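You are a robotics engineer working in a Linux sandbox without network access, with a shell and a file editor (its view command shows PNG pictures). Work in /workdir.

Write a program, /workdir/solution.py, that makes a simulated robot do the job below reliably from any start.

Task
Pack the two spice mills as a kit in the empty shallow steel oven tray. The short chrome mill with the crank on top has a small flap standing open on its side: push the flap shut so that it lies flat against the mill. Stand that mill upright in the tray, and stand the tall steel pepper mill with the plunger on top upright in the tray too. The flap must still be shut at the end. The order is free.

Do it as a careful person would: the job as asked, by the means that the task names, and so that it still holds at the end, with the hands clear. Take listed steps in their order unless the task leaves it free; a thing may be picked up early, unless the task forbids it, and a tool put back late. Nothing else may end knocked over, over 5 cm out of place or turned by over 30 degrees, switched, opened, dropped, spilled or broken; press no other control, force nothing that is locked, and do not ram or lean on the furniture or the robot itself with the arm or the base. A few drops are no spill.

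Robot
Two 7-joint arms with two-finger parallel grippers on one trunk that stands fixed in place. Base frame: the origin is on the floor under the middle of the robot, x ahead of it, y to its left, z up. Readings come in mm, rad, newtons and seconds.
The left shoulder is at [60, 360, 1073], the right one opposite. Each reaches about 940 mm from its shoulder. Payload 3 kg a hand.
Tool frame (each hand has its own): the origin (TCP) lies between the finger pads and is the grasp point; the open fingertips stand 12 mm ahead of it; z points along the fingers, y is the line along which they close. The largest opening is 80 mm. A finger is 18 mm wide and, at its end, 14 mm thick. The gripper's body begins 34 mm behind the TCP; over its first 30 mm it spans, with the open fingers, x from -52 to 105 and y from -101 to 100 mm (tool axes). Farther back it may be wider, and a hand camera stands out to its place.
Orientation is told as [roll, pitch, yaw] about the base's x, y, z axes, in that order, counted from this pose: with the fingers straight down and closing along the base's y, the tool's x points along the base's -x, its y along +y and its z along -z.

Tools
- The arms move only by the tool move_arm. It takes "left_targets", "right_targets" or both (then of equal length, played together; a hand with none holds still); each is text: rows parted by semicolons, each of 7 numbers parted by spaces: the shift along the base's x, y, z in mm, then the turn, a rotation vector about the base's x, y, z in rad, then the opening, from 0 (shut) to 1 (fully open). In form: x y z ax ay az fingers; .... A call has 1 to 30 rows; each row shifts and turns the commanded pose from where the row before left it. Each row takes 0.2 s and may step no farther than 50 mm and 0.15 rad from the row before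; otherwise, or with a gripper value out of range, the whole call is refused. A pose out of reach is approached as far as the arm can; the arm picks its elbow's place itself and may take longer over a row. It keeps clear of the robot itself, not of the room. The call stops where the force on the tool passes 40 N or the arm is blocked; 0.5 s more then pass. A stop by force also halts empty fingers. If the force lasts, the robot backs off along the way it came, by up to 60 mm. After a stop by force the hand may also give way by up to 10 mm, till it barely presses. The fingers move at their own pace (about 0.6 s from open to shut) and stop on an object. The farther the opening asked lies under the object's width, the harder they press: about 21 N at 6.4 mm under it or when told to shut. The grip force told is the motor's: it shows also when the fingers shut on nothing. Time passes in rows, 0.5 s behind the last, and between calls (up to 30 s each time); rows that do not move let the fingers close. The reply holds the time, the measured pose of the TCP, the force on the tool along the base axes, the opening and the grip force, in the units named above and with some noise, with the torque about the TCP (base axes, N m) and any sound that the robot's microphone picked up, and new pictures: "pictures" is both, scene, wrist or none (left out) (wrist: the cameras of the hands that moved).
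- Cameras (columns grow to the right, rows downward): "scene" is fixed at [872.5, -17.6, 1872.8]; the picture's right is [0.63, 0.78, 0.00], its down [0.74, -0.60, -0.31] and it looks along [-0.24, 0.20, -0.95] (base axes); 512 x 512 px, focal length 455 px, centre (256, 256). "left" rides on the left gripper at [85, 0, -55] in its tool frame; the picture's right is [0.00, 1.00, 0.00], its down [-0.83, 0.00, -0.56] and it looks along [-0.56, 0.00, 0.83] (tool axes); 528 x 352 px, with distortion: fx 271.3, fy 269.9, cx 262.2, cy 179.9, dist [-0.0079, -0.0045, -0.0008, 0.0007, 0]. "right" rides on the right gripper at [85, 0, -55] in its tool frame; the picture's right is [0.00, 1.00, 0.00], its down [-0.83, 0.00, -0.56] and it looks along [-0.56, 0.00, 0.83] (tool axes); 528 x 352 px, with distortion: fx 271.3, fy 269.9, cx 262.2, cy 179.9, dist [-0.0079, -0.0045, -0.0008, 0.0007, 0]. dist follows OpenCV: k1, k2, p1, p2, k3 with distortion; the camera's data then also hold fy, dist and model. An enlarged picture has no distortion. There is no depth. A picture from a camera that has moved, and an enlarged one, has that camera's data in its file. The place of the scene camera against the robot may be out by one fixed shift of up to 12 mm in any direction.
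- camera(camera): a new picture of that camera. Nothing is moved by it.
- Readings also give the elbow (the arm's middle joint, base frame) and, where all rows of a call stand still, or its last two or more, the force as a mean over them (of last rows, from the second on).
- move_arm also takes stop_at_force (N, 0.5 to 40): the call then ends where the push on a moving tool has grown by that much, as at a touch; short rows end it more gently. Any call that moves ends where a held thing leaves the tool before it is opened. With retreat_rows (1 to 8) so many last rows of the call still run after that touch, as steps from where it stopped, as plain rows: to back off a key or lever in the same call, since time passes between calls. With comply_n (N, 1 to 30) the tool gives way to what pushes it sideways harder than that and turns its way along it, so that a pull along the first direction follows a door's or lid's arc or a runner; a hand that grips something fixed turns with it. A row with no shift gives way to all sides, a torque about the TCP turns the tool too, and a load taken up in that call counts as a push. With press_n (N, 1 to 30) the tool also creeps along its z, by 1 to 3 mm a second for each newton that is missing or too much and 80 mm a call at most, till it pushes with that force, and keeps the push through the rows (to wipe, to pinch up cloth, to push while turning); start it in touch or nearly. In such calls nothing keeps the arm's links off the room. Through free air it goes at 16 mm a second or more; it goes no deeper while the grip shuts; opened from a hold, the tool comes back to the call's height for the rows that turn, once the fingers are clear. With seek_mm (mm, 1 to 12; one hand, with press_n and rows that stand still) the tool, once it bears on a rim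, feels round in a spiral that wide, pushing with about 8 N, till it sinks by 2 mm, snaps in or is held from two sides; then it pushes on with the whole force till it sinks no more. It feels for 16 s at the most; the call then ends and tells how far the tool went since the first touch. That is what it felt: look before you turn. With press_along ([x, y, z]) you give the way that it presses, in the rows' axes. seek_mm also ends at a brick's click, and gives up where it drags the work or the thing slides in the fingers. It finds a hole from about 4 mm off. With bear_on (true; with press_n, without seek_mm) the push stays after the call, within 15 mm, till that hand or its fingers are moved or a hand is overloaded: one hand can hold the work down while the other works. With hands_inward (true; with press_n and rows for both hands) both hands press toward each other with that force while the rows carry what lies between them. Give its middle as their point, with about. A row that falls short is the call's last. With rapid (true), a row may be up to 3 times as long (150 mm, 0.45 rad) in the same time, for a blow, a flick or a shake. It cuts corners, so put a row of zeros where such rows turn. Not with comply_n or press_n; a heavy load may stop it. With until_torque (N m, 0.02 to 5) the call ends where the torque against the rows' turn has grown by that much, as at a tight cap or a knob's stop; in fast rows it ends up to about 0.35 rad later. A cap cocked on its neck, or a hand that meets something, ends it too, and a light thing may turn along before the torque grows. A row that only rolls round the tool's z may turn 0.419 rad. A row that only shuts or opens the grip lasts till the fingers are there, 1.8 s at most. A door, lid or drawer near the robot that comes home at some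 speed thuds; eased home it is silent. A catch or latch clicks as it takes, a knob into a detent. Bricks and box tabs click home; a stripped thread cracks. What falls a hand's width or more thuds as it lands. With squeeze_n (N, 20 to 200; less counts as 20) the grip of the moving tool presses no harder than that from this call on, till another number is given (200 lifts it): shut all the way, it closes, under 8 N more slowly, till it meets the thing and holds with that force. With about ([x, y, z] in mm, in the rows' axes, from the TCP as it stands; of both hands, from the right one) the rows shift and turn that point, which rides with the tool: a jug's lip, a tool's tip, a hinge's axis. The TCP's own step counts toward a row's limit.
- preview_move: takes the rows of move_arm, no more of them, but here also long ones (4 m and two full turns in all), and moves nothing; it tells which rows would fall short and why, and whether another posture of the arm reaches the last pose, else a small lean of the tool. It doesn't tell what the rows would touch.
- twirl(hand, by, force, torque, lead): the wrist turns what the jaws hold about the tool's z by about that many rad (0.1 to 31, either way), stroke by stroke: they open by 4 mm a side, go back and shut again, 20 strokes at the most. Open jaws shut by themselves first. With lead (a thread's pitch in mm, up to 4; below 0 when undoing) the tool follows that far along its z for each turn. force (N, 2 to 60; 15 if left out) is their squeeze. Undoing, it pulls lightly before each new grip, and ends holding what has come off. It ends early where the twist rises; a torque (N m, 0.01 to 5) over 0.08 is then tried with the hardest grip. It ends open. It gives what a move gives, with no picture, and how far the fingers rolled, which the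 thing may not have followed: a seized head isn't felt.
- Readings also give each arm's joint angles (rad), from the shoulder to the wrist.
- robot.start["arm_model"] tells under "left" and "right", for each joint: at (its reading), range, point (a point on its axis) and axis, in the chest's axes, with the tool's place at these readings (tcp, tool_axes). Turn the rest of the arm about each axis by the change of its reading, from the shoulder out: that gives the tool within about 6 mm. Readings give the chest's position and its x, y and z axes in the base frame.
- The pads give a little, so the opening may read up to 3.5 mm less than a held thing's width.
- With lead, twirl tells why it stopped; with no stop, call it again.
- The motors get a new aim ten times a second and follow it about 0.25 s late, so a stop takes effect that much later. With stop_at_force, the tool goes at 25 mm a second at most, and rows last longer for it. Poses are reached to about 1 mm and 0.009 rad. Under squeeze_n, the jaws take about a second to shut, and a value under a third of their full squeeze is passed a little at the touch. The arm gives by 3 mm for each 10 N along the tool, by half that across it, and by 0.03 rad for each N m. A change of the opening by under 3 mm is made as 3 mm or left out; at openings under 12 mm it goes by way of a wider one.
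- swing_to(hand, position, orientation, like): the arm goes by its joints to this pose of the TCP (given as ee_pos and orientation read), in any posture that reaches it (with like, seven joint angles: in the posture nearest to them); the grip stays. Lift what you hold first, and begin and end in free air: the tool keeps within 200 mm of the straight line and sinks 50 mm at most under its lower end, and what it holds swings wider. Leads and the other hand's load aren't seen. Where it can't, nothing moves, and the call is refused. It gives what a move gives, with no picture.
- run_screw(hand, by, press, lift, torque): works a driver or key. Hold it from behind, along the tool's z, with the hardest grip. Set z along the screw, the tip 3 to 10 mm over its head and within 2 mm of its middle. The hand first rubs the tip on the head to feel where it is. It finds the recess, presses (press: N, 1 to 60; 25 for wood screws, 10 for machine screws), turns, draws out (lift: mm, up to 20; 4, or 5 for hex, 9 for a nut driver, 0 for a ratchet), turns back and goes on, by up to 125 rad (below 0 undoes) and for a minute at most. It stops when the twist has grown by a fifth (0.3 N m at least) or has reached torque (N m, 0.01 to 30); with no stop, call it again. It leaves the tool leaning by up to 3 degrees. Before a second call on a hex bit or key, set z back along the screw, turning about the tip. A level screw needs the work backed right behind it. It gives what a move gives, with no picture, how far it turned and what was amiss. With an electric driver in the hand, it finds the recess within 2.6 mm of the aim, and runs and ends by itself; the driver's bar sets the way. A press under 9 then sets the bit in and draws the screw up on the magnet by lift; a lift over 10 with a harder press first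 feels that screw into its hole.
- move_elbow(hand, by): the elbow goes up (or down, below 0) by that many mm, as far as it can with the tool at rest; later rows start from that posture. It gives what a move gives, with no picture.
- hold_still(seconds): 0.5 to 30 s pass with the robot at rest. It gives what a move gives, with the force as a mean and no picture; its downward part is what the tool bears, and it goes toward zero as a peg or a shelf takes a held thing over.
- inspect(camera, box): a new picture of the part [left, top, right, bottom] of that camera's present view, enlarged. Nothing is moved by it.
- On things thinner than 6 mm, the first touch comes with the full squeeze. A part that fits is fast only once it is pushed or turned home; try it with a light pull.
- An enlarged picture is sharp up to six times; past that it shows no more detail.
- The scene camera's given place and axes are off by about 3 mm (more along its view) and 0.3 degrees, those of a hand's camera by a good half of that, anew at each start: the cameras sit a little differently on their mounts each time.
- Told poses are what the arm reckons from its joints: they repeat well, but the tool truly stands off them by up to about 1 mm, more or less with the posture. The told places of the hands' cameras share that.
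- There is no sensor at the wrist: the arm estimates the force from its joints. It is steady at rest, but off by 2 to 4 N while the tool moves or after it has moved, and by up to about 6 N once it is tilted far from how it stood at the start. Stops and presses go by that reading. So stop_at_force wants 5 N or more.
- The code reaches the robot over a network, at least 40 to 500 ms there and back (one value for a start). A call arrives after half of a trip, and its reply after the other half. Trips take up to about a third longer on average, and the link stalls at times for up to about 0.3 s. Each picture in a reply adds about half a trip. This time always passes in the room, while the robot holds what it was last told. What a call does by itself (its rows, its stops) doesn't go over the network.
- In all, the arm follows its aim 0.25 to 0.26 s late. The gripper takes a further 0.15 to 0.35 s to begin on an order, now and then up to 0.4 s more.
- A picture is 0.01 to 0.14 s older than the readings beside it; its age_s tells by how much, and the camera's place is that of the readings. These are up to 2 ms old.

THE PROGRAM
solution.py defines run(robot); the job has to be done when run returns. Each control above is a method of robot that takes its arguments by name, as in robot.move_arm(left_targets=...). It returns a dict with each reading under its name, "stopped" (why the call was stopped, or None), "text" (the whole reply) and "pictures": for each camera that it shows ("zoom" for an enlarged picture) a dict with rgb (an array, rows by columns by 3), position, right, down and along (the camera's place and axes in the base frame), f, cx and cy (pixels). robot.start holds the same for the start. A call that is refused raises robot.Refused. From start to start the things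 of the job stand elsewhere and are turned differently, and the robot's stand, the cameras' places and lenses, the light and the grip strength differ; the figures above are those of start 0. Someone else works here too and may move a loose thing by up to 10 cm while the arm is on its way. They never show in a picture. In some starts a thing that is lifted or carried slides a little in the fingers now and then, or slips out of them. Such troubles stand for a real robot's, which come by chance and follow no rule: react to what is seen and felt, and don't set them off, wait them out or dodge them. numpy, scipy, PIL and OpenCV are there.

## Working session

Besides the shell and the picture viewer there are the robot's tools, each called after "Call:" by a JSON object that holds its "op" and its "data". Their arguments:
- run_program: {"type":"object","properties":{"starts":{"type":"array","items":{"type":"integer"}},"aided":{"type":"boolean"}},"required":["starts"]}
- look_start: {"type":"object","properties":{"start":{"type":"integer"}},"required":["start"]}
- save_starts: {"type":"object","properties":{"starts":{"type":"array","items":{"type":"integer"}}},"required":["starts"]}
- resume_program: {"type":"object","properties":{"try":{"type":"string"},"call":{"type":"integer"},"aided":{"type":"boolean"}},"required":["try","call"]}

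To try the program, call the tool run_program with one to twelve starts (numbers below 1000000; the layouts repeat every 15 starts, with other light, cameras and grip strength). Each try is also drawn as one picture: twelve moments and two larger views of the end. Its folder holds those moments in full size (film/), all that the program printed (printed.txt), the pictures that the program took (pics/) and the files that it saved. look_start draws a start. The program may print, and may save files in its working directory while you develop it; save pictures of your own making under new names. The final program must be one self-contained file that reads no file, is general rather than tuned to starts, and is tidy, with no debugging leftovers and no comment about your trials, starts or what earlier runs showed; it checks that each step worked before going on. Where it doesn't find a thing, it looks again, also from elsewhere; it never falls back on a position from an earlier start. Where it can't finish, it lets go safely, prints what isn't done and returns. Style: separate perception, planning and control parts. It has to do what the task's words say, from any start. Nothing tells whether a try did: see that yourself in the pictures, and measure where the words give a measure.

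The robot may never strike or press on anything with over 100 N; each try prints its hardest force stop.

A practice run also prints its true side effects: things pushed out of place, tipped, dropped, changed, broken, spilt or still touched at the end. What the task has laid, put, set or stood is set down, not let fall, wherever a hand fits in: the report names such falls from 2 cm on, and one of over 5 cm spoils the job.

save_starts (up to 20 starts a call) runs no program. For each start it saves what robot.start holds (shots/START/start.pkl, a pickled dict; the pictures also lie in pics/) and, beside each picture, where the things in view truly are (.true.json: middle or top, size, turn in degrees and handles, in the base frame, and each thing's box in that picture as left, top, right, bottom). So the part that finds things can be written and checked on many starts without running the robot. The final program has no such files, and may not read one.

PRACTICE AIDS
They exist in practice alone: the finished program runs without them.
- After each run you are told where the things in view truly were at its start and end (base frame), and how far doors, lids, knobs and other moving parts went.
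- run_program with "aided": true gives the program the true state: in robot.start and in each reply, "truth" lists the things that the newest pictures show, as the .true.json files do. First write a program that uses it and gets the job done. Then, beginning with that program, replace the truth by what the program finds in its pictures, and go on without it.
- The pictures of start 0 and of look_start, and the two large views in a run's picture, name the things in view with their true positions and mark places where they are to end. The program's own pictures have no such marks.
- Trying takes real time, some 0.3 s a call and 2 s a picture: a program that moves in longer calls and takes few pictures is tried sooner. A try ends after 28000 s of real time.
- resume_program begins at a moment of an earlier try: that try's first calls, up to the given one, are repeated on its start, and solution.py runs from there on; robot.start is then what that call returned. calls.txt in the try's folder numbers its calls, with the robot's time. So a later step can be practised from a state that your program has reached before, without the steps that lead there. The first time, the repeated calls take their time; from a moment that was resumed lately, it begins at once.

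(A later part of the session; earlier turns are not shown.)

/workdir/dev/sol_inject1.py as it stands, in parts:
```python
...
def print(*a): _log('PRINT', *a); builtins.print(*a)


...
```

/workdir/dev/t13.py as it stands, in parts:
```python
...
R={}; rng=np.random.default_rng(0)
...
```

Call:
{"op": "run_program", "data": {"starts": [400005,410011,420017,430023,440029,450035,460041,470047,480053,490059,500065,510071]}}

```text
start 400005: the program ran to its end; ended at 192 s after 135 calls; force stops 0; side effects: none; picture: runs/015_start400005/film.png
truly, at the start (base frame, mm): mill hatch middle [692.0, 359.0, 972.0], turned to 40.0 degrees (shut 0.0, open 40.0); chrome crank mill middle [665.0, 385.0, 957.0], turned 47.0 degrees; oven tray middle [725.0, 155.0, 909.0], turned -93.0 degrees; steel pepper mill middle [800.0, -210.0, 944.0], turned -90.0 degrees; mill crank middle [670.0, 351.0, 1023.0], turned to -0.0 degrees (shut 0.0, open 360.0); pepper mill plunger middle [800.0, -210.0, 1092.0], slid to -0.0 (shut 0.0, open 16.0); pepper mill barrel middle [800.0, -210.0, 1026.0], turned -90.0 degrees; spice grater middle [926.0, 375.0, 947.0], turned -93.0 degrees
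truly, at the end (base frame, mm): mill hatch middle [749.0, 202.0, 982.0], turned to 0.0 degrees (shut 0.0, open 40.0); chrome crank mill middle [732.0, 220.0, 961.0], turned 43.0 degrees; oven tray middle [725.0, 155.0, 909.0], turned -93.0 degrees; steel pepper mill middle [690.0, 101.0, 948.0], turned -75.0 degrees
truly, parts that move: mill hatch turns from 0 (shut) to 40 (open) degrees: 40 at the start, -0 to 40 on the way, 0 at the end; mill crank turns from 0 (shut) to 360 (open) degrees: -0 at the start, -0 to -0 on the way, -0 at the end; pepper mill plunger slides from 0 (shut) to 16 (open) mm: -0 at the start, -0 to -0 on the way, -0 at the end; dial turns from 0 (shut) to 355 (open) degrees: 0 at the start, 0 to 0 on the way, 0 at the end
Done: both mills stand in the tray, the flap is shut.

start 410011: the program ran to its end; ended at 151 s after 129 calls; force stops 0; side effects: none; picture: runs/015_start410011/film.png
truly, at the start (base frame, mm): mill hatch middle [561.0, 154.0, 972.0], turned to 40.0 degrees (shut 0.0, open 40.0); chrome crank mill middle [555.0, 191.0, 957.0], turned 9.0 degrees; oven tray middle [626.0, -3.0, 909.0], turned 168.0 degrees; steel pepper mill middle [700.0, -260.0, 944.0], turned -90.0 degrees; mill crank middle [538.0, 161.0, 1023.0], turned to -0.0 degrees (shut 0.0, open 360.0); pepper mill plunger middle [700.0, -260.0, 1092.0], slid to -0.0 (shut 0.0, open 16.0); pepper mill barrel middle [700.0, -260.0, 1026.0], turned -90.0 degrees; spice grater middle [826.0, 325.0, 947.0], turned -93.0 degrees; cinnamon stick middle [853.0, 137.0, 942.0], turned -148.0 degrees
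truly, at the end (base frame, mm): mill hatch middle [692.0, -2.0, 982.0], turned to 0.0 degrees (shut 0.0, open 40.0); chrome crank mill middle [692.0, 22.0, 961.0], turned 0.0 degrees; oven tray middle [626.0, -3.0, 909.0], turned 168.0 degrees; steel pepper mill middle [560.0, -22.0, 948.0], turned -75.0 degrees
truly, parts that move: mill hatch turns from 0 (shut) to 40 (open) degrees: 40 at the start, -0 to 40 on the way, 0 at the end; mill crank turns from 0 (shut) to 360 (open) degrees: -0 at the start, -0 to -0 on the way, -0 at the end; pepper mill plunger slides from 0 (shut) to 16 (open) mm: -0 at the start, -0 to -0 on the way, -0 at the end; dial turns from 0 (shut) to 355 (open) degrees: 0 at the start, 0 to 0 on the way, 0 at the end
Done: both mills stand in the tray, the flap is shut.

start 420017: the program ran to its end; ended at 191 s after 140 calls; force stops 0; side effects: none; picture: runs/015_start420017/film.png
truly, at the start (base frame, mm): mill hatch middle [522.0, 363.0, 972.0], turned to 40.0 degrees (shut 0.0, open 40.0); chrome crank mill middle [543.0, 332.0, 957.0], turned -146.0 degrees; oven tray middle [619.0, -23.0, 909.0], turned 178.0 degrees; steel pepper mill middle [700.0, -160.0, 944.0], turned -90.0 degrees; pepper mill plunger middle [700.0, -160.0, 1092.0], slid to -0.0 (shut 0.0, open 16.0); mill crank middle [546.0, 367.0, 1023.0], turned to -0.0 degrees (shut 0.0, open 360.0); pepper mill barrel middle [700.0, -160.0, 1026.0], turned -90.0 degrees; steel vanilla cup middle [865.0, 82.0, 953.0], turned -90.0 degrees
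truly, at the end (base frame, mm): mill hatch middle [686.0, 6.0, 982.0], turned to 0.0 degrees (shut 0.0, open 40.0); chrome crank mill middle [686.0, -18.0, 961.0], turned 179.0 degrees; oven tray middle [619.0, -23.0, 909.0], turned 178.0 degrees; steel pepper mill middle [561.0, -10.0, 948.0], turned -90.0 degrees
truly, parts that move: mill hatch turns from 0 (shut) to 40 (open) degrees: 40 at the start, -0 to 40 on the way, 0 at the end; pepper mill plunger slides from 0 (shut) to 16 (open) mm: -0 at the start, -0 to -0 on the way, -0 at the end; mill crank turns from 0 (shut) to 360 (open) degrees: -0 at the start, -0 to -0 on the way, 0 at the end; dial turns from 0 (shut) to 355 (open) degrees: 0 at the start, 0 to 0 on the way, 0 at the end; top baking cabinet drawer slides from 0 (shut) to 475 (open) mm: 0 at the start, 0 to 0 on the way, 0 at the end
Done: both mills stand in the tray, the flap is shut.

start 430023: the program ran to its end; ended at 186 s after 137 calls; force stops 0; side effects: none; picture: runs/015_start430023/film.png
truly, at the start (base frame, mm): mill hatch middle [750.0, 294.0, 972.0], turned to 40.0 degrees (shut 0.0, open 40.0); chrome crank mill middle [723.0, 321.0, 957.0], turned 45.0 degrees; oven tray middle [578.0, 20.0, 909.0], turned -100.0 degrees; steel pepper mill middle [700.0, -260.0, 944.0], turned -90.0 degrees; mill crank middle [727.0, 286.0, 1023.0], turned to -0.0 degrees (shut 0.0, open 360.0); pepper mill plunger middle [700.0, -260.0, 1092.0], slid to -0.0 (shut 0.0, open 16.0); pepper mill barrel middle [700.0, -260.0, 1026.0], turned -90.0 degrees; spice grater middle [827.0, 325.0, 947.0], turned -93.0 degrees; steel vanilla cup middle [865.0, -18.0, 953.0], turned -90.0 degrees; cinnamon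 stick middle [853.0, 137.0, 942.0], turned -148.0 degrees
truly, at the end (base frame, mm): mill hatch middle [613.0, 54.0, 982.0], turned to 0.0 degrees (shut 0.0, open 40.0); chrome crank mill middle [593.0, 67.0, 961.0], turned 56.0 degrees; oven tray middle [578.0, 20.0, 909.0], turned -100.0 degrees; steel pepper mill middle [538.0, -33.0, 948.0], turned -75.0 degrees
truly, parts that move: mill hatch turns from 0 (shut) to 40 (open) degrees: 40 at the start, -0 to 40 on the way, 0 at the end; mill crank turns from 0 (shut) to 360 (open) degrees: -0 at the start, -0 to -0 on the way, -0 at the end; pepper mill plunger slides from 0 (shut) to 16 (open) mm: -0 at the start, -0 to -0 on the way, -0 at the end; dial turns from 0 (shut) to 355 (open) degrees: 0 at the start, 0 to 0 on the way, 0 at the end
Done: both mills stand in the tray, the flap is shut.

start 440029: the program ran to its end; ended at 148 s after 126 calls; force stops 0; side effects: none; picture: runs/015_start440029/film.png
truly, at the start (base frame, mm): mill hatch middle [562.0, 379.0, 972.0], turned to 40.0 degrees (shut 0.0, open 40.0); chrome crank mill middle [593.0, 358.0, 957.0], turned -123.0 degrees; oven tray middle [676.0, 80.0, 909.0], turned 110.0 degrees; steel pepper mill middle [750.0, -160.0, 944.0], turned -90.0 degrees; mill crank middle [582.0, 391.0, 1023.0], turned to -0.0 degrees (shut 0.0, open 360.0); pepper mill plunger middle [750.0, -160.0, 1092.0], slid to -0.0 (shut 0.0, open 16.0); pepper mill barrel middle [750.0, -160.0, 1026.0], turned -90.0 degrees
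truly, at the end (base frame, mm): mill hatch middle [670.0, 163.0, 982.0], turned to 0.0 degrees (shut 0.0, open 40.0); chrome crank mill middle [685.0, 143.0, 961.0], turned -143.0 degrees; oven tray middle [676.0, 80.0, 909.0], turned 110.0 degrees; steel pepper mill middle [659.0, 7.0, 948.0], turned -75.0 degrees
truly, parts that move: mill hatch turns from 0 (shut) to 40 (open) degrees: 40 at the start, -0 to 40 on the way, 0 at the end; mill crank turns from 0 (shut) to 360 (open) degrees: -0 at the start, -0 to -0 on the way, 0 at the end; pepper mill plunger slides from 0 (shut) to 16 (open) mm: -0 at the start, -0 to -0 on the way, -0 at the end; dial turns from 0 (shut) to 355 (open) degrees: 0 at the start, 0 to 0 on the way, 0 at the end
Done: both mills stand in the tray, the flap is shut.

start 450035: the program ran to its end; ended at 180 s after 138 calls; force stops 0; side effects: none; picture: runs/015_start450035/film.png
truly, at the start (base frame, mm): mill hatch middle [703.0, 410.0, 972.0], turned to 40.0 degrees (shut 0.0, open 40.0); chrome crank mill middle [673.0, 388.0, 957.0], turned 127.0 degrees; oven tray middle [749.0, 36.0, 909.0], turned 79.0 degrees; steel pepper mill middle [800.0, -260.0, 944.0], turned -90.0 degrees; mill crank middle [708.0, 387.0, 1023.0], turned to -0.0 degrees (shut 0.0, open 360.0); pepper mill plunger middle [800.0, -260.0, 1092.0], slid to -0.0 (shut 0.0, open 16.0); pepper mill barrel middle [800.0, -260.0, 1026.0], turned -90.0 degrees
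truly, at the end (base frame, mm): mill hatch middle [776.0, 109.0, 982.0], turned to 0.0 degrees (shut 0.0, open 40.0); chrome crank mill middle [760.0, 91.0, 961.0], turned 139.0 degrees; oven tray middle [749.0, 36.0, 909.0], turned 79.0 degrees; steel pepper mill middle [711.0, -18.0, 948.0], turned -90.0 degrees
truly, parts that move: mill hatch turns from 0 (shut) to 40 (open) degrees: 40 at the start, -0 to 40 on the way, 0 at the end; mill crank turns from 0 (shut) to 360 (open) degrees: -0 at the start, -0 to -0 on the way, -0 at the end; pepper mill plunger slides from 0 (shut) to 16 (open) mm: -0 at the start, -0 to -0 on the way, -0 at the end; dial turns from 0 (shut) to 355 (open) degrees: 0 at the start, 0 to 0 on the way, 0 at the end
Done: both mills stand in the tray, the flap is shut.

start 460041: the program ran to its end; ended at 148 s after 135 calls; force stops 0; side effects: none; picture: runs/015_start460041/film.png
truly, at the start (base frame, mm): mill hatch middle [801.0, 438.0, 972.0], turned to 40.0 degrees (shut 0.0, open 40.0); chrome crank mill middle [771.0, 415.0, 957.0], turned 127.0 degrees; oven tray middle [727.0, 145.0, 909.0], turned 100.0 degrees; steel pepper mill middle [800.0, -160.0, 944.0], turned -90.0 degrees; pepper mill plunger middle [800.0, -160.0, 1092.0], slid to -0.0 (shut 0.0, open 16.0); pepper mill barrel middle [800.0, -160.0, 1026.0], turned -90.0 degrees; mill crank middle [806.0, 414.0, 1023.0], turned to -0.0 degrees (shut 0.0, open 360.0)
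truly, at the end (base frame, mm): mill hatch middle [732.0, 215.0, 982.0], turned to 0.0 degrees (shut 0.0, open 40.0); chrome crank mill middle [714.0, 199.0, 961.0], turned 131.0 degrees; oven tray middle [727.0, 145.0, 909.0], turned 100.0 degrees; steel pepper mill middle [703.0, 75.0, 948.0], turned -75.0 degrees
truly, parts that move: mill hatch turns from 0 (shut) to 40 (open) degrees: 40 at the start, -0 to 40 on the way, 0 at the end; pepper mill plunger slides from 0 (shut) to 16 (open) mm: -0 at the start, -0 to -0 on the way, -0 at the end; mill crank turns from 0 (shut) to 360 (open) degrees: -0 at the start, -0 to -0 on the way, -0 at the end; dial turns from 0 (shut) to 355 (open) degrees: 0 at the start, 0 to 0 on the way, 0 at the end
Done: both mills stand in the tray, the flap is shut.

start 470047: the program ran to its end; ended at 150 s after 140 calls; force stops 0; side effects: none; picture: runs/015_start470047/film.png
truly, at the start (base frame, mm): mill hatch middle [641.0, 345.0, 972.0], turned to 40.0 degrees (shut 0.0, open 40.0); chrome crank mill middle [662.0, 376.0, 957.0], turned -34.0 degrees; oven tray middle [573.0, -13.0, 909.0], turned 88.0 degrees; steel pepper mill middle [700.0, -210.0, 944.0], turned -90.0 degrees; pepper mill plunger middle [700.0, -210.0, 1092.0], slid to -0.0 (shut 0.0, open 16.0); pepper mill barrel middle [700.0, -210.0, 1026.0], turned -90.0 degrees; mill crank middle [629.0, 366.0, 1023.0], turned to -0.0 degrees (shut 0.0, open 360.0); steel vanilla cup middle [865.0, 32.0, 953.0], turned -90.0 degrees; spice grater middle [827.0, 375.0, 947.0], turned -93.0 degrees
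truly, at the end (base frame, mm): mill hatch middle [547.0, 20.0, 982.0], turned to 0.0 degrees (shut 0.0, open 40.0); chrome crank mill middle [565.0, 36.0, 961.0], turned -46.0 degrees; oven tray middle [573.0, -13.0, 909.0], turned 88.0 degrees; steel pepper mill middle [570.0, -81.0, 948.0], turned -60.0 degrees
truly, parts that move: mill hatch turns from 0 (shut) to 40 (open) degrees: 40 at the start, -0 to 40 on the way, 0 at the end; pepper mill plunger slides from 0 (shut) to 16 (open) mm: -0 at the start, -0 to -0 on the way, -0 at the end; mill crank turns from 0 (shut) to 360 (open) degrees: -0 at the start, -0.3 to -0 on the way, -0.3 at the end; dial turns from 0 (shut) to 355 (open) degrees: 0 at the start, 0 to 0 on the way, 0 at the end
Done: both mills stand in the tray, the flap is shut.

start 480053: the program ran to its end; ended at 218 s after 139 calls; force stops 0; side effects: none; picture: runs/015_start480053/film.png
truly, at the start (base frame, mm): mill hatch middle [782.0, 252.0, 972.0], turned to 40.0 degrees (shut 0.0, open 40.0); chrome crank mill middle [755.0, 226.0, 957.0], turned 134.0 degrees; oven tray middle [674.0, 35.0, 909.0], turned -164.0 degrees; steel pepper mill middle [750.0, -260.0, 944.0], turned -90.0 degrees; pepper mill plunger middle [750.0, -260.0, 1092.0], slid to -0.0 (shut 0.0, open 16.0); pepper mill barrel middle [750.0, -260.0, 1026.0], turned -90.0 degrees; mill crank middle [790.0, 229.0, 1023.0], turned to -0.0 degrees (shut 0.0, open 360.0)
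truly, at the end (base frame, mm): chrome crank mill middle [729.0, 48.0, 961.0], turned 138.0 degrees; oven tray middle [674.0, 35.0, 909.0], turned -164.0 degrees; steel pepper mill middle [614.0, 13.0, 948.0], turned -90.0 degrees
truly, parts that move: mill hatch turns from 0 (shut) to 40 (open) degrees: 40 at the start, -0 to 40 on the way, 0 at the end; pepper mill plunger slides from 0 (shut) to 16 (open) mm: -0 at the start, -0 to -0 on the way, -0 at the end; mill crank turns from 0 (shut) to 360 (open) degrees: -0 at the start, -0 to -0 on the way, -0 at the end; dial turns from 0 (shut) to 355 (open) degrees: 0 at the start, 0 to 0 on the way, 0 at the end
Done: both mills stand in the tray, the flap is shut.

start 490059: the program ran to its end; ended at 146 s after 129 calls; force stops 0; side effects: none; picture: runs/015_start490059/film.png
truly, at the start (base frame, mm): mill hatch middle [593.0, 225.0, 972.0], turned to 40.0 degrees (shut 0.0, open 40.0); chrome crank mill middle [571.0, 255.0, 957.0], turned 37.0 degrees; oven tray middle [655.0, -2.0, 909.0], turned -81.0 degrees; steel pepper mill middle [750.0, -210.0, 944.0], turned -90.0 degrees; pepper mill plunger middle [750.0, -210.0, 1092.0], slid to -0.0 (shut 0.0, open 16.0); pepper mill barrel middle [750.0, -210.0, 1026.0], turned -90.0 degrees; mill crank middle [570.0, 220.0, 1023.0], turned to -0.0 degrees (shut 0.0, open 360.0); mug middle [960.0, -310.0, 947.0], turned 110.0 degrees; steel vanilla cup middle [915.0, 32.0, 953.0], turned -90.0 degrees
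truly, at the end (base frame, mm): mill hatch middle [657.0, 34.0, 982.0], turned to 0.0 degrees (shut 0.0, open 40.0); chrome crank mill middle [645.0, 55.0, 961.0], turned 30.0 degrees; oven tray middle [655.0, -2.0, 909.0], turned -81.0 degrees; steel pepper mill middle [662.0, -77.0, 948.0], turned -60.0 degrees
truly, parts that move: mill hatch turns from 0 (shut) to 40 (open) degrees: 40 at the start, -0 to 40 on the way, 0 at the end; pepper mill plunger slides from 0 (shut) to 16 (open) mm: -0 at the start, -0 to -0 on the way, -0 at the end; mill crank turns from 0 (shut) to 360 (open) degrees: -0 at the start, -0 to -0 on the way, 0 at the end; dial turns from 0 (shut) to 355 (open) degrees: 0 at the start, 0 to 0 on the way, 0 at the end
Done: both mills stand in the tray, the flap is shut.

start 500065: the program ran to its end; ended at 155 s after 132 calls; force stops 0; side effects: none; picture: runs/015_start500065/film.png
truly, at the start (base frame, mm): mill hatch middle [588.0, 405.0, 972.0], turned to 40.0 degrees (shut 0.0, open 40.0); chrome crank mill middle [565.0, 375.0, 957.0], turned 142.0 degrees; oven tray middle [642.0, 18.0, 909.0], turned -79.0 degrees; steel pepper mill middle [700.0, -210.0, 944.0], turned -90.0 degrees; mill crank middle [599.0, 383.0, 1023.0], turned to -0.0 degrees (shut 0.0, open 360.0); pepper mill plunger middle [700.0, -210.0, 1092.0], slid to -0.0 (shut 0.0, open 16.0); pepper mill barrel middle [700.0, -210.0, 1026.0], turned -90.0 degrees
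truly, at the end (base frame, mm): mill hatch middle [677.0, 99.0, 982.0], turned to 0.0 degrees (shut 0.0, open 40.0); chrome crank mill middle [661.0, 81.0, 961.0], turned 137.0 degrees; oven tray middle [642.0, 18.0, 909.0], turned -79.0 degrees; steel pepper mill middle [617.0, -50.0, 948.0], turned -90.0 degrees
truly, parts that move: mill hatch turns from 0 (shut) to 40 (open) degrees: 40 at the start, -0 to 40 on the way, 0 at the end; mill crank turns from 0 (shut) to 360 (open) degrees: -0 at the start, -0 to -0 on the way, -0 at the end; pepper mill plunger slides from 0 (shut) to 16 (open) mm: -0 at the start, -0 to -0 on the way, -0 at the end; dial turns from 0 (shut) to 355 (open) degrees: 0 at the start, 0 to 0 on the way, 0 at the end
Done: both mills stand in the tray, the flap is shut.

start 510071: the program ran to its end; ended at 189 s after 138 calls; force stops 0; side effects: none; picture: runs/015_start510071/film.png
truly, at the start (base frame, mm): mill hatch middle [229.0, 741.0, 972.0], turned to 40.0 degrees (shut 0.0, open 40.0); chrome crank mill middle [242.0, 776.0, 957.0], turned -20.0 degrees; oven tray middle [420.0, 430.0, 909.0], turned 119.0 degrees; steel pepper mill middle [679.0, 311.0, 944.0], turned -45.0 degrees; mill crank middle [212.0, 758.0, 1023.0], turned to -0.0 degrees (shut 0.0, open 360.0); pepper mill plunger middle [679.0, 311.0, 1092.0], slid to -0.0 (shut 0.0, open 16.0); spice grater middle [354.0, 815.0, 947.0], turned -48.0 degrees; pepper mill barrel middle [679.0, 311.0, 1026.0], turned -45.0 degrees; pastry brush middle [208.0, 1078.0, 906.0], turned 50.0 degrees
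truly, at the end (base frame, mm): mill hatch middle [393.0, 475.0, 982.0], turned to 0.0 degrees (shut 0.0, open 40.0); chrome crank mill middle [408.0, 494.0, 961.0], turned -39.0 degrees; oven tray middle [420.0, 430.0, 909.0], turned 119.0 degrees; steel pepper mill middle [447.0, 383.0, 948.0], turned -30.0 degrees
truly, parts that move: mill hatch turns from 0 (shut) to 40 (open) degrees: 40 at the start, -0 to 40 on the way, 0 at the end; mill crank turns from 0 (shut) to 360 (open) degrees: -0 at the start, -0.1 to -0 on the way, -0.1 at the end; pepper mill plunger slides from 0 (shut) to 16 (open) mm: -0 at the start, -0 to -0 on the way, -0 at the end; top utensil cabinet drawer slides from 0 (shut) to 475 (open) mm: 0 at the start, 0 to 0 on the way, 0 at the end; dial turns from 0 (shut) to 355 (open) degrees: 0 at the start, 0 to 0 on the way, 0 at the end
Done: both mills stand in the tray, the flap is shut.
```

View /workdir/runs/015_start480053/film.png

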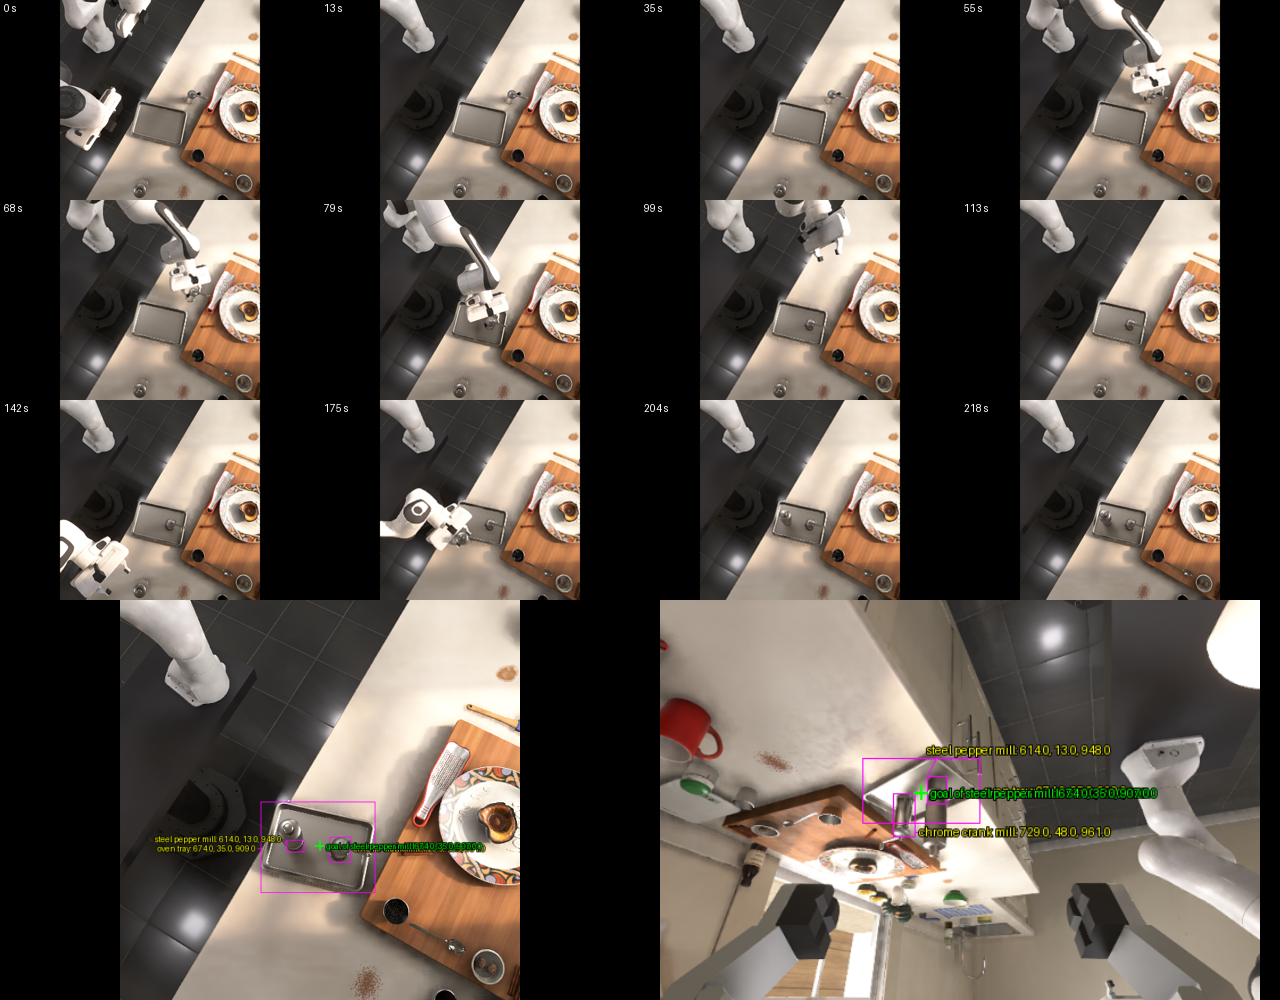

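View /workdir/runs/015_start410011/film.png

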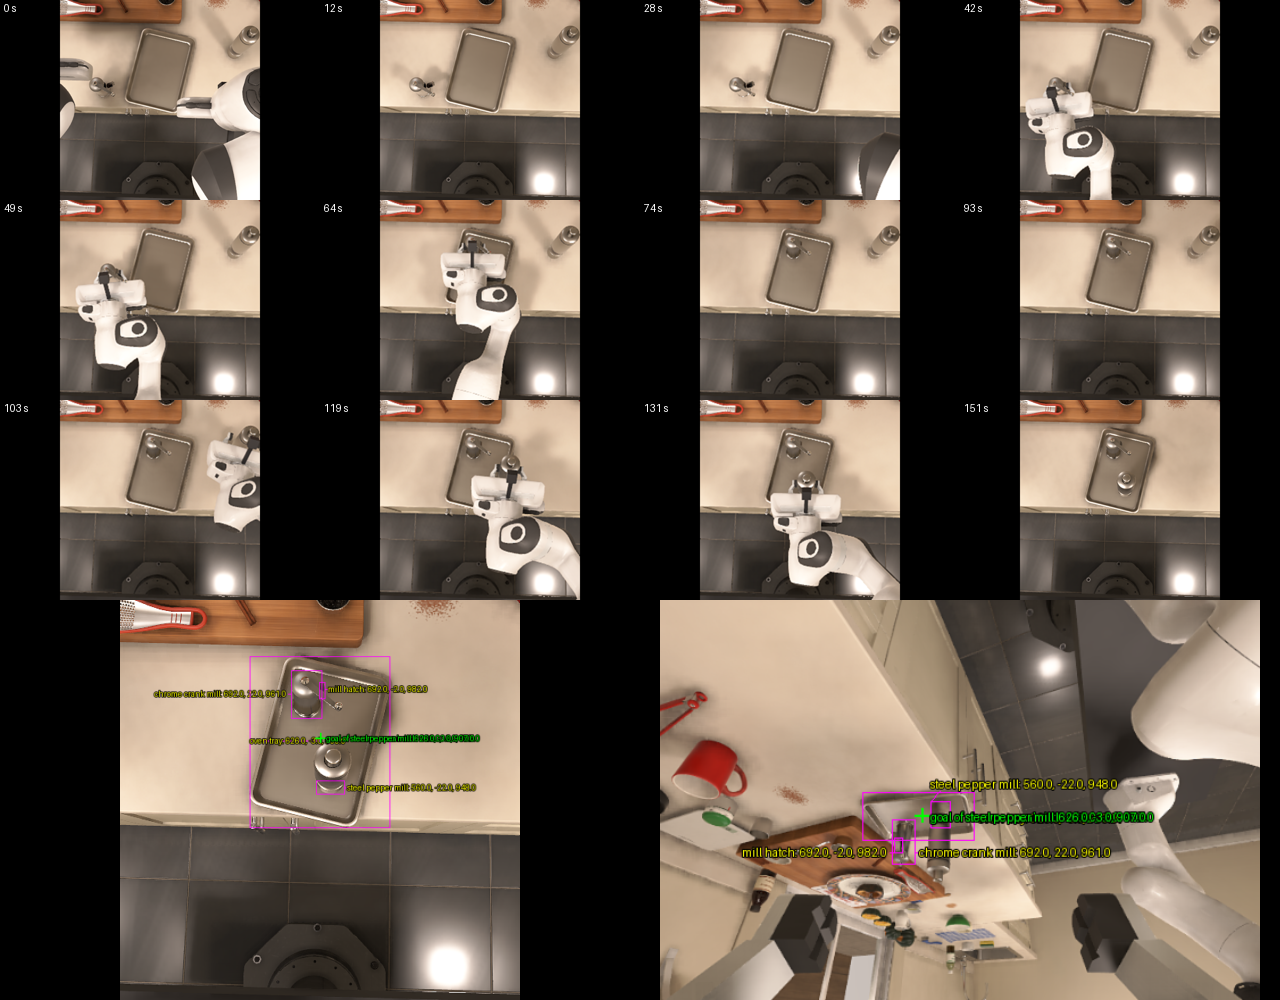

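```bash
cd /workdir && python3 - <<'E'
import numpy as np
rows={400005:((725,155,-93),(732,220),(690,101)),410011:((626,-3,168),(692,22),(560,-22)),420017:((619,-23,178),(686,-18),(561,-10)),
430023:((578,20,-100),(593,67),(538,-33)),440029:((676,80,110),(685,143),(659,7)),450035:((749,36,79),(760,91),(711,-18)),
460041:((727,145,100),(714,199),(703,75)),470047:((573,-13,88),(565,36),(570,-81)),480053:((674,35,-164),(729,48),(614,13)),
490059:((655,-2,-81),(645,55),(662,-77)),500065:((642,18,-79),(661,81),(617,-50)),510071:((420,430,119),(408,494),(447,383))}
for s,(t,a,b) in rows.items():
    y=np.radians(t[2]);R=np.array([[np.cos(y),np.sin(y)],[-np.sin(y),np.cos(y)]])
    m=[(np.array([122,82])-abs(R@(np.array(p)-t[:2]))).min()-r for p,r in((a,24),(b,24.5))]
    print(s,'foot edge to edge of tray floor, mm:',np.round(m),'mills apart',round(np.hypot(*(np.array(a)-b))))
E
for d in runs/015_*; do cmp -s $d/solution.py solution.py && echo -n "same "; cat $d/printed.txt; done
```

```text
400005 foot edge to edge of tray floor, mm: [33. 25.] mills apart 126
410011 foot edge to edge of tray floor, mm: [20. 25.] mills apart 139
420017 foot edge to edge of tray floor, mm: [31. 39.] mills apart 125
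430023 foot edge to edge of tray floor, mm: [49. 27.] mills apart 114
440029 foot edge to edge of tray floor, mm: [28. 17.] mills apart 138
450035 foot edge to edge of tray floor, mm: [42. 31.] mills apart 120
460041 foot edge to edge of tray floor, mm: [43. 22.] mills apart 124
470047 foot edge to edge of tray floor, mm: [48. 29.] mills apart 117
480053 foot edge to edge of tray floor, mm: [42. 34.] mills apart 120
490059 foot edge to edge of tray floor, mm: [40. 22.] mills apart 133
500065 foot edge to edge of tray floor, mm: [27. 20.] mills apart 138
510071 foot edge to edge of tray floor, mm: [36. 43.] mills apart 118
same Done: both mills stand in the tray, the flap is shut.
same Done: both mills stand in the tray, the flap is shut.
same Done: both mills stand in the tray, the flap is shut.
same Done: both mills stand in the tray, the flap is shut.
same Done: both mills stand in the tray, the flap is shut.
same Done: both mills stand in the tray, the flap is shut.
same Done: both mills stand in the tray, the flap is shut.
same Done: both mills stand in the tray, the flap is shut.
same Done: both mills stand in the tray, the flap is shut.
same Done: both mills stand in the tray, the flap is shut.
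same Done: both mills stand in the tray, the flap is shut.
same Done: both mills stand in the tray, the flap is shut.
```

Call:
{"op": "run_program", "data": {"starts": [520077,530083,540089,610017,620023,630029,640038,650044,660053,670060,680071,690086]}}

```text
start 520077: the program ran to its end; ended at 148 s after 136 calls; force stops 0; side effects: none; picture: runs/016_start520077/film.png
truly, at the start (base frame, mm): mill hatch middle [536.0, 366.0, 972.0], turned to 40.0 degrees (shut 0.0, open 40.0); chrome crank mill middle [551.0, 332.0, 957.0], turned -156.0 degrees; oven tray middle [620.0, -2.0, 909.0], turned 170.0 degrees; steel pepper mill middle [700.0, -210.0, 944.0], turned -90.0 degrees; mill crank middle [560.0, 366.0, 1023.0], turned to -0.0 degrees (shut 0.0, open 360.0); pepper mill plunger middle [700.0, -210.0, 1092.0], slid to -0.0 (shut 0.0, open 16.0); pepper mill barrel middle [700.0, -210.0, 1026.0], turned -90.0 degrees; steel vanilla cup middle [865.0, 32.0, 953.0], turned -90.0 degrees; spice grater middle [827.0, 375.0, 947.0], turned -93.0 degrees; cinnamon stick middle [853.0, 187.0, 942.0], turned -148.0 degrees
truly, at the end (base frame, mm): mill hatch middle [688.0, 45.0, 982.0], turned to 0.0 degrees (shut 0.0, open 40.0); chrome crank mill middle [688.0, 21.0, 961.0], turned -180.0 degrees; oven tray middle [620.0, -2.0, 909.0], turned 170.0 degrees; steel pepper mill middle [565.0, 9.0, 948.0], turned -90.0 degrees
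truly, parts that move: mill hatch turns from 0 (shut) to 40 (open) degrees: 40 at the start, -0 to 40 on the way, 0 at the end; mill crank turns from 0 (shut) to 360 (open) degrees: -0 at the start, -0 to -0 on the way, 0 at the end; pepper mill plunger slides from 0 (shut) to 16 (open) mm: -0 at the start, -0 to -0 on the way, -0 at the end; dial turns from 0 (shut) to 355 (open) degrees: 0 at the start, 0 to 0 on the way, 0 at the end
Done: both mills stand in the tray, the flap is shut.

start 530083: the program ran to its end; ended at 143 s after 131 calls; force stops 0; side effects: none; picture: runs/016_start530083/film.png
truly, at the start (base frame, mm): mill hatch middle [780.0, 329.0, 972.0], turned to 40.0 degrees (shut 0.0, open 40.0); chrome crank mill middle [742.0, 330.0, 957.0], turned 89.0 degrees; oven tray middle [685.0, -35.0, 909.0], turned -112.0 degrees; steel pepper mill middle [750.0, -260.0, 944.0], turned -90.0 degrees; pepper mill plunger middle [750.0, -260.0, 1092.0], slid to -0.0 (shut 0.0, open 16.0); pepper mill barrel middle [750.0, -260.0, 1026.0], turned -90.0 degrees; mill crank middle [769.0, 308.0, 1023.0], turned to -0.0 degrees (shut 0.0, open 360.0)
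truly, at the end (base frame, mm): mill hatch middle [723.0, 3.0, 982.0], turned to 0.0 degrees (shut 0.0, open 40.0); chrome crank mill middle [703.0, 16.0, 961.0], turned 57.0 degrees; oven tray middle [685.0, -35.0, 909.0], turned -112.0 degrees; steel pepper mill middle [635.0, -80.0, 948.0], turned -90.0 degrees
truly, parts that move: mill hatch turns from 0 (shut) to 40 (open) degrees: 40 at the start, -0 to 40 on the way, 0 at the end; pepper mill plunger slides from 0 (shut) to 16 (open) mm: -0 at the start, -0 to -0 on the way, -0 at the end; mill crank turns from 0 (shut) to 360 (open) degrees: -0 at the start, -0 to -0 on the way, -0 at the end; dial turns from 0 (shut) to 355 (open) degrees: 0 at the start, 0 to 0 on the way, 0 at the end
Done: both mills stand in the tray, the flap is shut.

start 540089: the program ran to its end; ended at 138 s after 128 calls; force stops 0; side effects: none; picture: runs/016_start540089/film.png
truly, at the start (base frame, mm): mill hatch middle [653.0, 323.0, 972.0], turned to 40.0 degrees (shut 0.0, open 40.0); chrome crank mill middle [683.0, 301.0, 957.0], turned -126.0 degrees; oven tray middle [668.0, -31.0, 909.0], turned 86.0 degrees; steel pepper mill middle [750.0, -210.0, 944.0], turned -90.0 degrees; pepper mill plunger middle [750.0, -210.0, 1092.0], slid to -0.0 (shut 0.0, open 16.0); mill crank middle [674.0, 335.0, 1023.0], turned to -0.0 degrees (shut 0.0, open 360.0); pepper mill barrel middle [750.0, -210.0, 1026.0], turned -90.0 degrees; steel vanilla cup middle [915.0, 32.0, 953.0], turned -90.0 degrees
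truly, at the end (base frame, mm): mill hatch middle [661.0, 36.0, 982.0], turned to 0.0 degrees (shut 0.0, open 40.0); chrome crank mill middle [679.0, 19.0, 961.0], turned -135.0 degrees; oven tray middle [668.0, -31.0, 909.0], turned 86.0 degrees; steel pepper mill middle [667.0, -94.0, 948.0], turned -90.0 degrees
truly, parts that move: mill hatch turns from 0 (shut) to 40 (open) degrees: 40 at the start, -0 to 40 on the way, 0 at the end; pepper mill plunger slides from 0 (shut) to 16 (open) mm: -0 at the start, -0 to -0 on the way, -0 at the end; mill crank turns from 0 (shut) to 360 (open) degrees: -0 at the start, -0 to -0 on the way, -0 at the end; dial turns from 0 (shut) to 355 (open) degrees: 0 at the start, 0 to 0 on the way, 0 at the end
Done: both mills stand in the tray, the flap is shut.

start 610017: the program ran to its end; ended at 172 s after 141 calls; force stops 0; side effects: none; picture: runs/016_start610017/film.png
truly, at the start (base frame, mm): mill hatch middle [536.0, 366.0, 972.0], turned to 40.0 degrees (shut 0.0, open 40.0); chrome crank mill middle [551.0, 332.0, 957.0], turned -156.0 degrees; oven tray middle [620.0, -2.0, 909.0], turned 170.0 degrees; steel pepper mill middle [700.0, -210.0, 944.0], turned -90.0 degrees; mill crank middle [560.0, 366.0, 1023.0], turned to -0.0 degrees (shut 0.0, open 360.0); pepper mill plunger middle [700.0, -210.0, 1092.0], slid to -0.0 (shut 0.0, open 16.0); pepper mill barrel middle [700.0, -210.0, 1026.0], turned -90.0 degrees; spice grater middle [827.0, 375.0, 947.0], turned -93.0 degrees; cinnamon stick middle [853.0, 187.0, 942.0], turned -148.0 degrees; steel vanilla cup middle [865.0, 32.0, 953.0], turned -90.0 degrees
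truly, at the end (base frame, mm): mill hatch middle [683.0, 36.0, 982.0], turned to 0.0 degrees (shut 0.0, open 40.0); chrome crank mill middle [683.0, 12.0, 961.0], turned 180.0 degrees; oven tray middle [620.0, -2.0, 909.0], turned 170.0 degrees; steel pepper mill middle [558.0, 6.0, 948.0], turned -90.0 degrees
truly, parts that move: mill hatch turns from 0 (shut) to 40 (open) degrees: 40 at the start, -0 to 40 on the way, 0 at the end; mill crank turns from 0 (shut) to 360 (open) degrees: -0 at the start, -0 to -0 on the way, -0 at the end; pepper mill plunger slides from 0 (shut) to 16 (open) mm: -0 at the start, -0 to -0 on the way, -0 at the end; dial turns from 0 (shut) to 355 (open) degrees: 0 at the start, 0 to 0 on the way, 0 at the end
Done: both mills stand in the tray, the flap is shut.

start 620023: the program ran to its end; ended at 222 s after 130 calls; force stops 0; side effects: none; picture: runs/016_start620023/film.png
truly, at the start (base frame, mm): mill hatch middle [780.0, 329.0, 972.0], turned to 40.0 degrees (shut 0.0, open 40.0); chrome crank mill middle [742.0, 330.0, 957.0], turned 89.0 degrees; oven tray middle [685.0, -35.0, 909.0], turned -112.0 degrees; steel pepper mill middle [750.0, -260.0, 944.0], turned -90.0 degrees; pepper mill plunger middle [750.0, -260.0, 1092.0], slid to -0.0 (shut 0.0, open 16.0); pepper mill barrel middle [750.0, -260.0, 1026.0], turned -90.0 degrees; steel vanilla cup middle [915.0, -18.0, 953.0], turned -90.0 degrees
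truly, at the end (base frame, mm): mill hatch middle [724.0, 4.0, 982.0], turned to 0.0 degrees (shut 0.0, open 40.0); chrome crank mill middle [704.0, 17.0, 961.0], turned 57.0 degrees; oven tray middle [685.0, -35.0, 909.0], turned -112.0 degrees; steel pepper mill middle [633.0, -75.0, 948.0], turned -90.0 degrees
truly, parts that move: mill hatch turns from 0 (shut) to 40 (open) degrees: 40 at the start, -0 to 40 on the way, 0 at the end; pepper mill plunger slides from 0 (shut) to 16 (open) mm: -0 at the start, -0 to -0 on the way, -0 at the end; mill crank turns from 0 (shut) to 360 (open) degrees: -0 at the start, -0 to -0 on the way, -0 at the end; dial turns from 0 (shut) to 355 (open) degrees: 0 at the start, 0 to 0 on the way, 0 at the end
Done: both mills stand in the tray, the flap is shut.

start 630029: the program ran to its end; ended at 158 s after 127 calls; force stops 0; side effects: none; picture: runs/016_start630029/film.png
truly, at the start (base frame, mm): mill hatch middle [653.0, 323.0, 972.0], turned to 40.0 degrees (shut 0.0, open 40.0); chrome crank mill middle [683.0, 301.0, 957.0], turned -126.0 degrees; oven tray middle [668.0, -31.0, 909.0], turned 86.0 degrees; steel pepper mill middle [750.0, -210.0, 944.0], turned -90.0 degrees; mill crank middle [674.0, 335.0, 1023.0], turned to -0.0 degrees (shut 0.0, open 360.0); pepper mill plunger middle [750.0, -210.0, 1092.0], slid to -0.0 (shut 0.0, open 16.0); pepper mill barrel middle [750.0, -210.0, 1026.0], turned -90.0 degrees; spice grater middle [877.0, 375.0, 947.0], turned -93.0 degrees
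truly, at the end (base frame, mm): mill hatch middle [657.0, 51.0, 982.0], turned to 0.0 degrees (shut 0.0, open 40.0); chrome crank mill middle [673.0, 33.0, 961.0], turned -137.0 degrees; oven tray middle [668.0, -31.0, 909.0], turned 86.0 degrees; steel pepper mill middle [637.0, -88.0, 948.0], turned -75.0 degrees
truly, parts that move: mill hatch turns from 0 (shut) to 40 (open) degrees: 40 at the start, -0 to 40 on the way, 0 at the end; mill crank turns from 0 (shut) to 360 (open) degrees: -0 at the start, -0 to -0 on the way, -0 at the end; pepper mill plunger slides from 0 (shut) to 16 (open) mm: -0 at the start, -0 to -0 on the way, -0 at the end; dial turns from 0 (shut) to 355 (open) degrees: 0 at the start, 0 to 0 on the way, 0 at the end
Done: both mills stand in the tray, the flap is shut.

start 640038: the program ran to its end; ended at 142 s after 133 calls; force stops 0; side effects: none; picture: runs/016_start640038/film.png
truly, at the start (base frame, mm): mill hatch middle [749.0, 294.0, 972.0], turned to 40.0 degrees (shut 0.0, open 40.0); chrome crank mill middle [723.0, 321.0, 957.0], turned 45.0 degrees; oven tray middle [578.0, 20.0, 909.0], turned -100.0 degrees; steel pepper mill middle [700.0, -260.0, 944.0], turned -90.0 degrees; pepper mill plunger middle [700.0, -260.0, 1092.0], slid to -0.0 (shut 0.0, open 16.0); pepper mill barrel middle [700.0, -260.0, 1026.0], turned -90.0 degrees; mill crank middle [727.0, 286.0, 1023.0], turned to -0.0 degrees (shut 0.0, open 360.0); steel vanilla cup middle [865.0, -18.0, 953.0], turned -90.0 degrees; cinnamon stick middle [853.0, 137.0, 942.0], turned -148.0 degrees; spice grater middle [826.0, 325.0, 947.0], turned -93.0 degrees; tasting spoon middle [980.0, -22.0, 945.0], turned 3.0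 degrees
truly, at the end (base frame, mm): mill hatch middle [600.0, 65.0, 982.0], turned to 0.0 degrees (shut 0.0, open 40.0); chrome crank mill middle [582.0, 82.0, 961.0], turned 47.0 degrees; oven tray middle [578.0, 20.0, 909.0], turned -100.0 degrees; steel pepper mill middle [533.0, -31.0, 948.0], turned -75.0 degrees
truly, parts that move: mill hatch turns from 0 (shut) to 40 (open) degrees: 40 at the start, -0 to 40 on the way, 0 at the end; pepper mill plunger slides from 0 (shut) to 16 (open) mm: -0 at the start, -0 to -0 on the way, -0 at the end; mill crank turns from 0 (shut) to 360 (open) degrees: -0 at the start, -0 to -0 on the way, -0 at the end; dial turns from 0 (shut) to 355 (open) degrees: 0 at the start, 0 to 0 on the way, 0 at the end
Done: both mills stand in the tray, the flap is shut.

start 650044: the program ran to its end; ended at 204 s after 134 calls; force stops 0; side effects: none; picture: runs/016_start650044/film.png
truly, at the start (base frame, mm): mill hatch middle [562.0, 379.0, 972.0], turned to 40.0 degrees (shut 0.0, open 40.0); chrome crank mill middle [593.0, 358.0, 957.0], turned -123.0 degrees; oven tray middle [676.0, 80.0, 909.0], turned 110.0 degrees; steel pepper mill middle [750.0, -160.0, 944.0], turned -90.0 degrees; pepper mill plunger middle [750.0, -160.0, 1092.0], slid to -0.0 (shut 0.0, open 16.0); mill crank middle [582.0, 391.0, 1023.0], turned to -0.0 degrees (shut 0.0, open 360.0); pepper mill barrel middle [750.0, -160.0, 1026.0], turned -90.0 degrees
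truly, at the end (base frame, mm): mill hatch middle [668.0, 164.0, 982.0], turned to 0.0 degrees (shut 0.0, open 40.0); chrome crank mill middle [681.0, 143.0, 961.0], turned -150.0 degrees; oven tray middle [676.0, 80.0, 909.0], turned 110.0 degrees; steel pepper mill middle [673.0, 8.0, 948.0], turned -75.0 degrees
truly, parts that move: mill hatch turns from 0 (shut) to 40 (open) degrees: 40 at the start, -0 to 40 on the way, 0 at the end; pepper mill plunger slides from 0 (shut) to 16 (open) mm: -0 at the start, -0 to -0 on the way, -0 at the end; mill crank turns from 0 (shut) to 360 (open) degrees: -0 at the start, -0.2 to -0 on the way, -0.2 at the end; dial turns from 0 (shut) to 355 (open) degrees: 0 at the start, 0 to 0 on the way, 0 at the end
Done: both mills stand in the tray, the flap is shut.

start 660053: the program ran to its end; ended at 179 s after 133 calls; force stops 0; side effects: none; picture: runs/016_start660053/film.png
truly, at the start (base frame, mm): mill hatch middle [782.0, 252.0, 972.0], turned to 40.0 degrees (shut 0.0, open 40.0); chrome crank mill middle [755.0, 226.0, 957.0], turned 134.0 degrees; oven tray middle [674.0, 35.0, 909.0], turned -164.0 degrees; steel pepper mill middle [750.0, -260.0, 944.0], turned -90.0 degrees; pepper mill plunger middle [750.0, -260.0, 1092.0], slid to -0.0 (shut 0.0, open 16.0); pepper mill barrel middle [750.0, -260.0, 1026.0], turned -90.0 degrees; mill crank middle [790.0, 229.0, 1023.0], turned to -0.0 degrees (shut 0.0, open 360.0); spice grater middle [877.0, 325.0, 947.0], turned -93.0 degrees; steel vanilla cup middle [915.0, -18.0, 953.0], turned -90.0 degrees
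truly, at the end (base frame, mm): mill hatch middle [748.0, 66.0, 982.0], turned to 0.0 degrees (shut 0.0, open 40.0); chrome crank mill middle [732.0, 48.0, 961.0], turned 138.0 degrees; oven tray middle [674.0, 35.0, 909.0], turned -164.0 degrees; steel pepper mill middle [614.0, 13.0, 948.0], turned -90.0 degrees
truly, parts that move: mill hatch turns from 0 (shut) to 40 (open) degrees: 40 at the start, -0 to 40 on the way, 0 at the end; pepper mill plunger slides from 0 (shut) to 16 (open) mm: -0 at the start, -0 to -0 on the way, -0 at the end; mill crank turns from 0 (shut) to 360 (open) degrees: -0 at the start, -0 to -0 on the way, 0 at the end; dial turns from 0 (shut) to 355 (open) degrees: 0 at the start, 0 to 0 on the way, 0 at the end
Done: both mills stand in the tray, the flap is shut.

start 670060: the program ran to its end; ended at 154 s after 136 calls; force stops 0; side effects: none; picture: runs/016_start670060/film.png
truly, at the start (base frame, mm): mill hatch middle [588.0, 405.0, 972.0], turned to 40.0 degrees (shut 0.0, open 40.0); chrome crank mill middle [565.0, 375.0, 957.0], turned 142.0 degrees; oven tray middle [642.0, 18.0, 909.0], turned -79.0 degrees; steel pepper mill middle [700.0, -210.0, 944.0], turned -90.0 degrees; mill crank middle [599.0, 383.0, 1023.0], turned to -0.0 degrees (shut 0.0, open 360.0); pepper mill plunger middle [700.0, -210.0, 1092.0], slid to -0.0 (shut 0.0, open 16.0); pepper mill barrel middle [700.0, -210.0, 1026.0], turned -90.0 degrees; steel vanilla cup middle [865.0, 32.0, 953.0], turned -90.0 degrees
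truly, at the end (base frame, mm): mill hatch middle [675.0, 100.0, 982.0], turned to 0.0 degrees (shut 0.0, open 40.0); chrome crank mill middle [659.0, 82.0, 961.0], turned 138.0 degrees; oven tray middle [642.0, 18.0, 909.0], turned -79.0 degrees; steel pepper mill middle [615.0, -45.0, 948.0], turned -90.0 degrees
truly, parts that move: mill hatch turns from 0 (shut) to 40 (open) degrees: 40 at the start, -0 to 40 on the way, 0 at the end; mill crank turns from 0 (shut) to 360 (open) degrees: -0 at the start, -0 to -0 on the way, -0 at the end; pepper mill plunger slides from 0 (shut) to 16 (open) mm: -0 at the start, -0 to -0 on the way, -0 at the end; dial turns from 0 (shut) to 355 (open) degrees: 0 at the start, 0 to 0 on the way, 0 at the end
Done: both mills stand in the tray, the flap is shut.

start 680071: the program ran to its end; ended at 143 s after 133 calls; force stops 0; side effects: none; picture: runs/016_start680071/film.png
truly, at the start (base frame, mm): mill hatch middle [561.0, 154.0, 972.0], turned to 40.0 degrees (shut 0.0, open 40.0); chrome crank mill middle [555.0, 191.0, 957.0], turned 9.0 degrees; oven tray middle [626.0, -3.0, 909.0], turned 167.0 degrees; steel pepper mill middle [700.0, -260.0, 944.0], turned -90.0 degrees; pepper mill plunger middle [700.0, -260.0, 1092.0], slid to -0.0 (shut 0.0, open 16.0); pepper mill barrel middle [700.0, -260.0, 1026.0], turned -90.0 degrees; mill crank middle [538.0, 161.0, 1023.0], turned to -0.0 degrees (shut 0.0, open 360.0); spice grater middle [827.0, 325.0, 947.0], turned -93.0 degrees; steel vanilla cup middle [865.0, -18.0, 953.0], turned -90.0 degrees; cinnamon stick middle [853.0, 137.0, 942.0], turned -148.0 degrees
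truly, at the end (base frame, mm): mill hatch middle [697.0, -7.0, 982.0], turned to 0.0 degrees (shut 0.0, open 40.0); chrome crank mill middle [697.0, 18.0, 961.0], turned 0.0 degrees; oven tray middle [626.0, -3.0, 909.0], turned 167.0 degrees; steel pepper mill middle [565.0, -25.0, 948.0], turned -75.0 degrees
truly, parts that move: mill hatch turns from 0 (shut) to 40 (open) degrees: 40 at the start, -0 to 40 on the way, 0 at the end; pepper mill plunger slides from 0 (shut) to 16 (open) mm: -0 at the start, -0 to -0 on the way, -0 at the end; mill crank turns from 0 (shut) to 360 (open) degrees: -0 at the start, -0 to -0 on the way, -0 at the end; dial turns from 0 (shut) to 355 (open) degrees: 0 at the start, 0 to 0 on the way, 0 at the end
Done: both mills stand in the tray, the flap is shut.

start 690086: the program ran to its end; ended at 149 s after 132 calls; force stops 0; side effects: none; picture: runs/016_start690086/film.png
truly, at the start (base frame, mm): mill hatch middle [229.0, 741.0, 972.0], turned to 40.0 degrees (shut 0.0, open 40.0); chrome crank mill middle [242.0, 776.0, 957.0], turned -20.0 degrees; oven tray middle [420.0, 430.0, 909.0], turned 119.0 degrees; steel pepper mill middle [679.0, 311.0, 944.0], turned -45.0 degrees; mill crank middle [212.0, 758.0, 1023.0], turned to -0.0 degrees (shut 0.0, open 360.0); pepper mill plunger middle [679.0, 311.0, 1092.0], slid to -0.0 (shut 0.0, open 16.0); pepper mill barrel middle [679.0, 311.0, 1026.0], turned -45.0 degrees; spice grater middle [354.0, 815.0, 947.0], turned -48.0 degrees
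truly, at the end (base frame, mm): mill hatch middle [402.0, 487.0, 982.0], turned to 0.0 degrees (shut 0.0, open 40.0); chrome crank mill middle [419.0, 504.0, 961.0], turned -45.0 degrees; oven tray middle [420.0, 430.0, 909.0], turned 119.0 degrees; steel pepper mill middle [445.0, 380.0, 948.0], turned -30.0 degrees
truly, parts that move: mill hatch turns from 0 (shut) to 40 (open) degrees: 40 at the start, -0 to 40 on the way, 0 at the end; mill crank turns from 0 (shut) to 360 (open) degrees: -0 at the start, -0 to -0 on the way, 0 at the end; pepper mill plunger slides from 0 (shut) to 16 (open) mm: -0 at the start, -0 to -0 on the way, -0 at the end; top utensil cabinet drawer slides from 0 (shut) to 475 (open) mm: 0 at the start, 0 to 0 on the way, 0 at the end; dial turns from 0 (shut) to 355 (open) degrees: 0 at the start, 0 to 0 on the way, 0 at the end
Done: both mills stand in the tray, the flap is shut.
```

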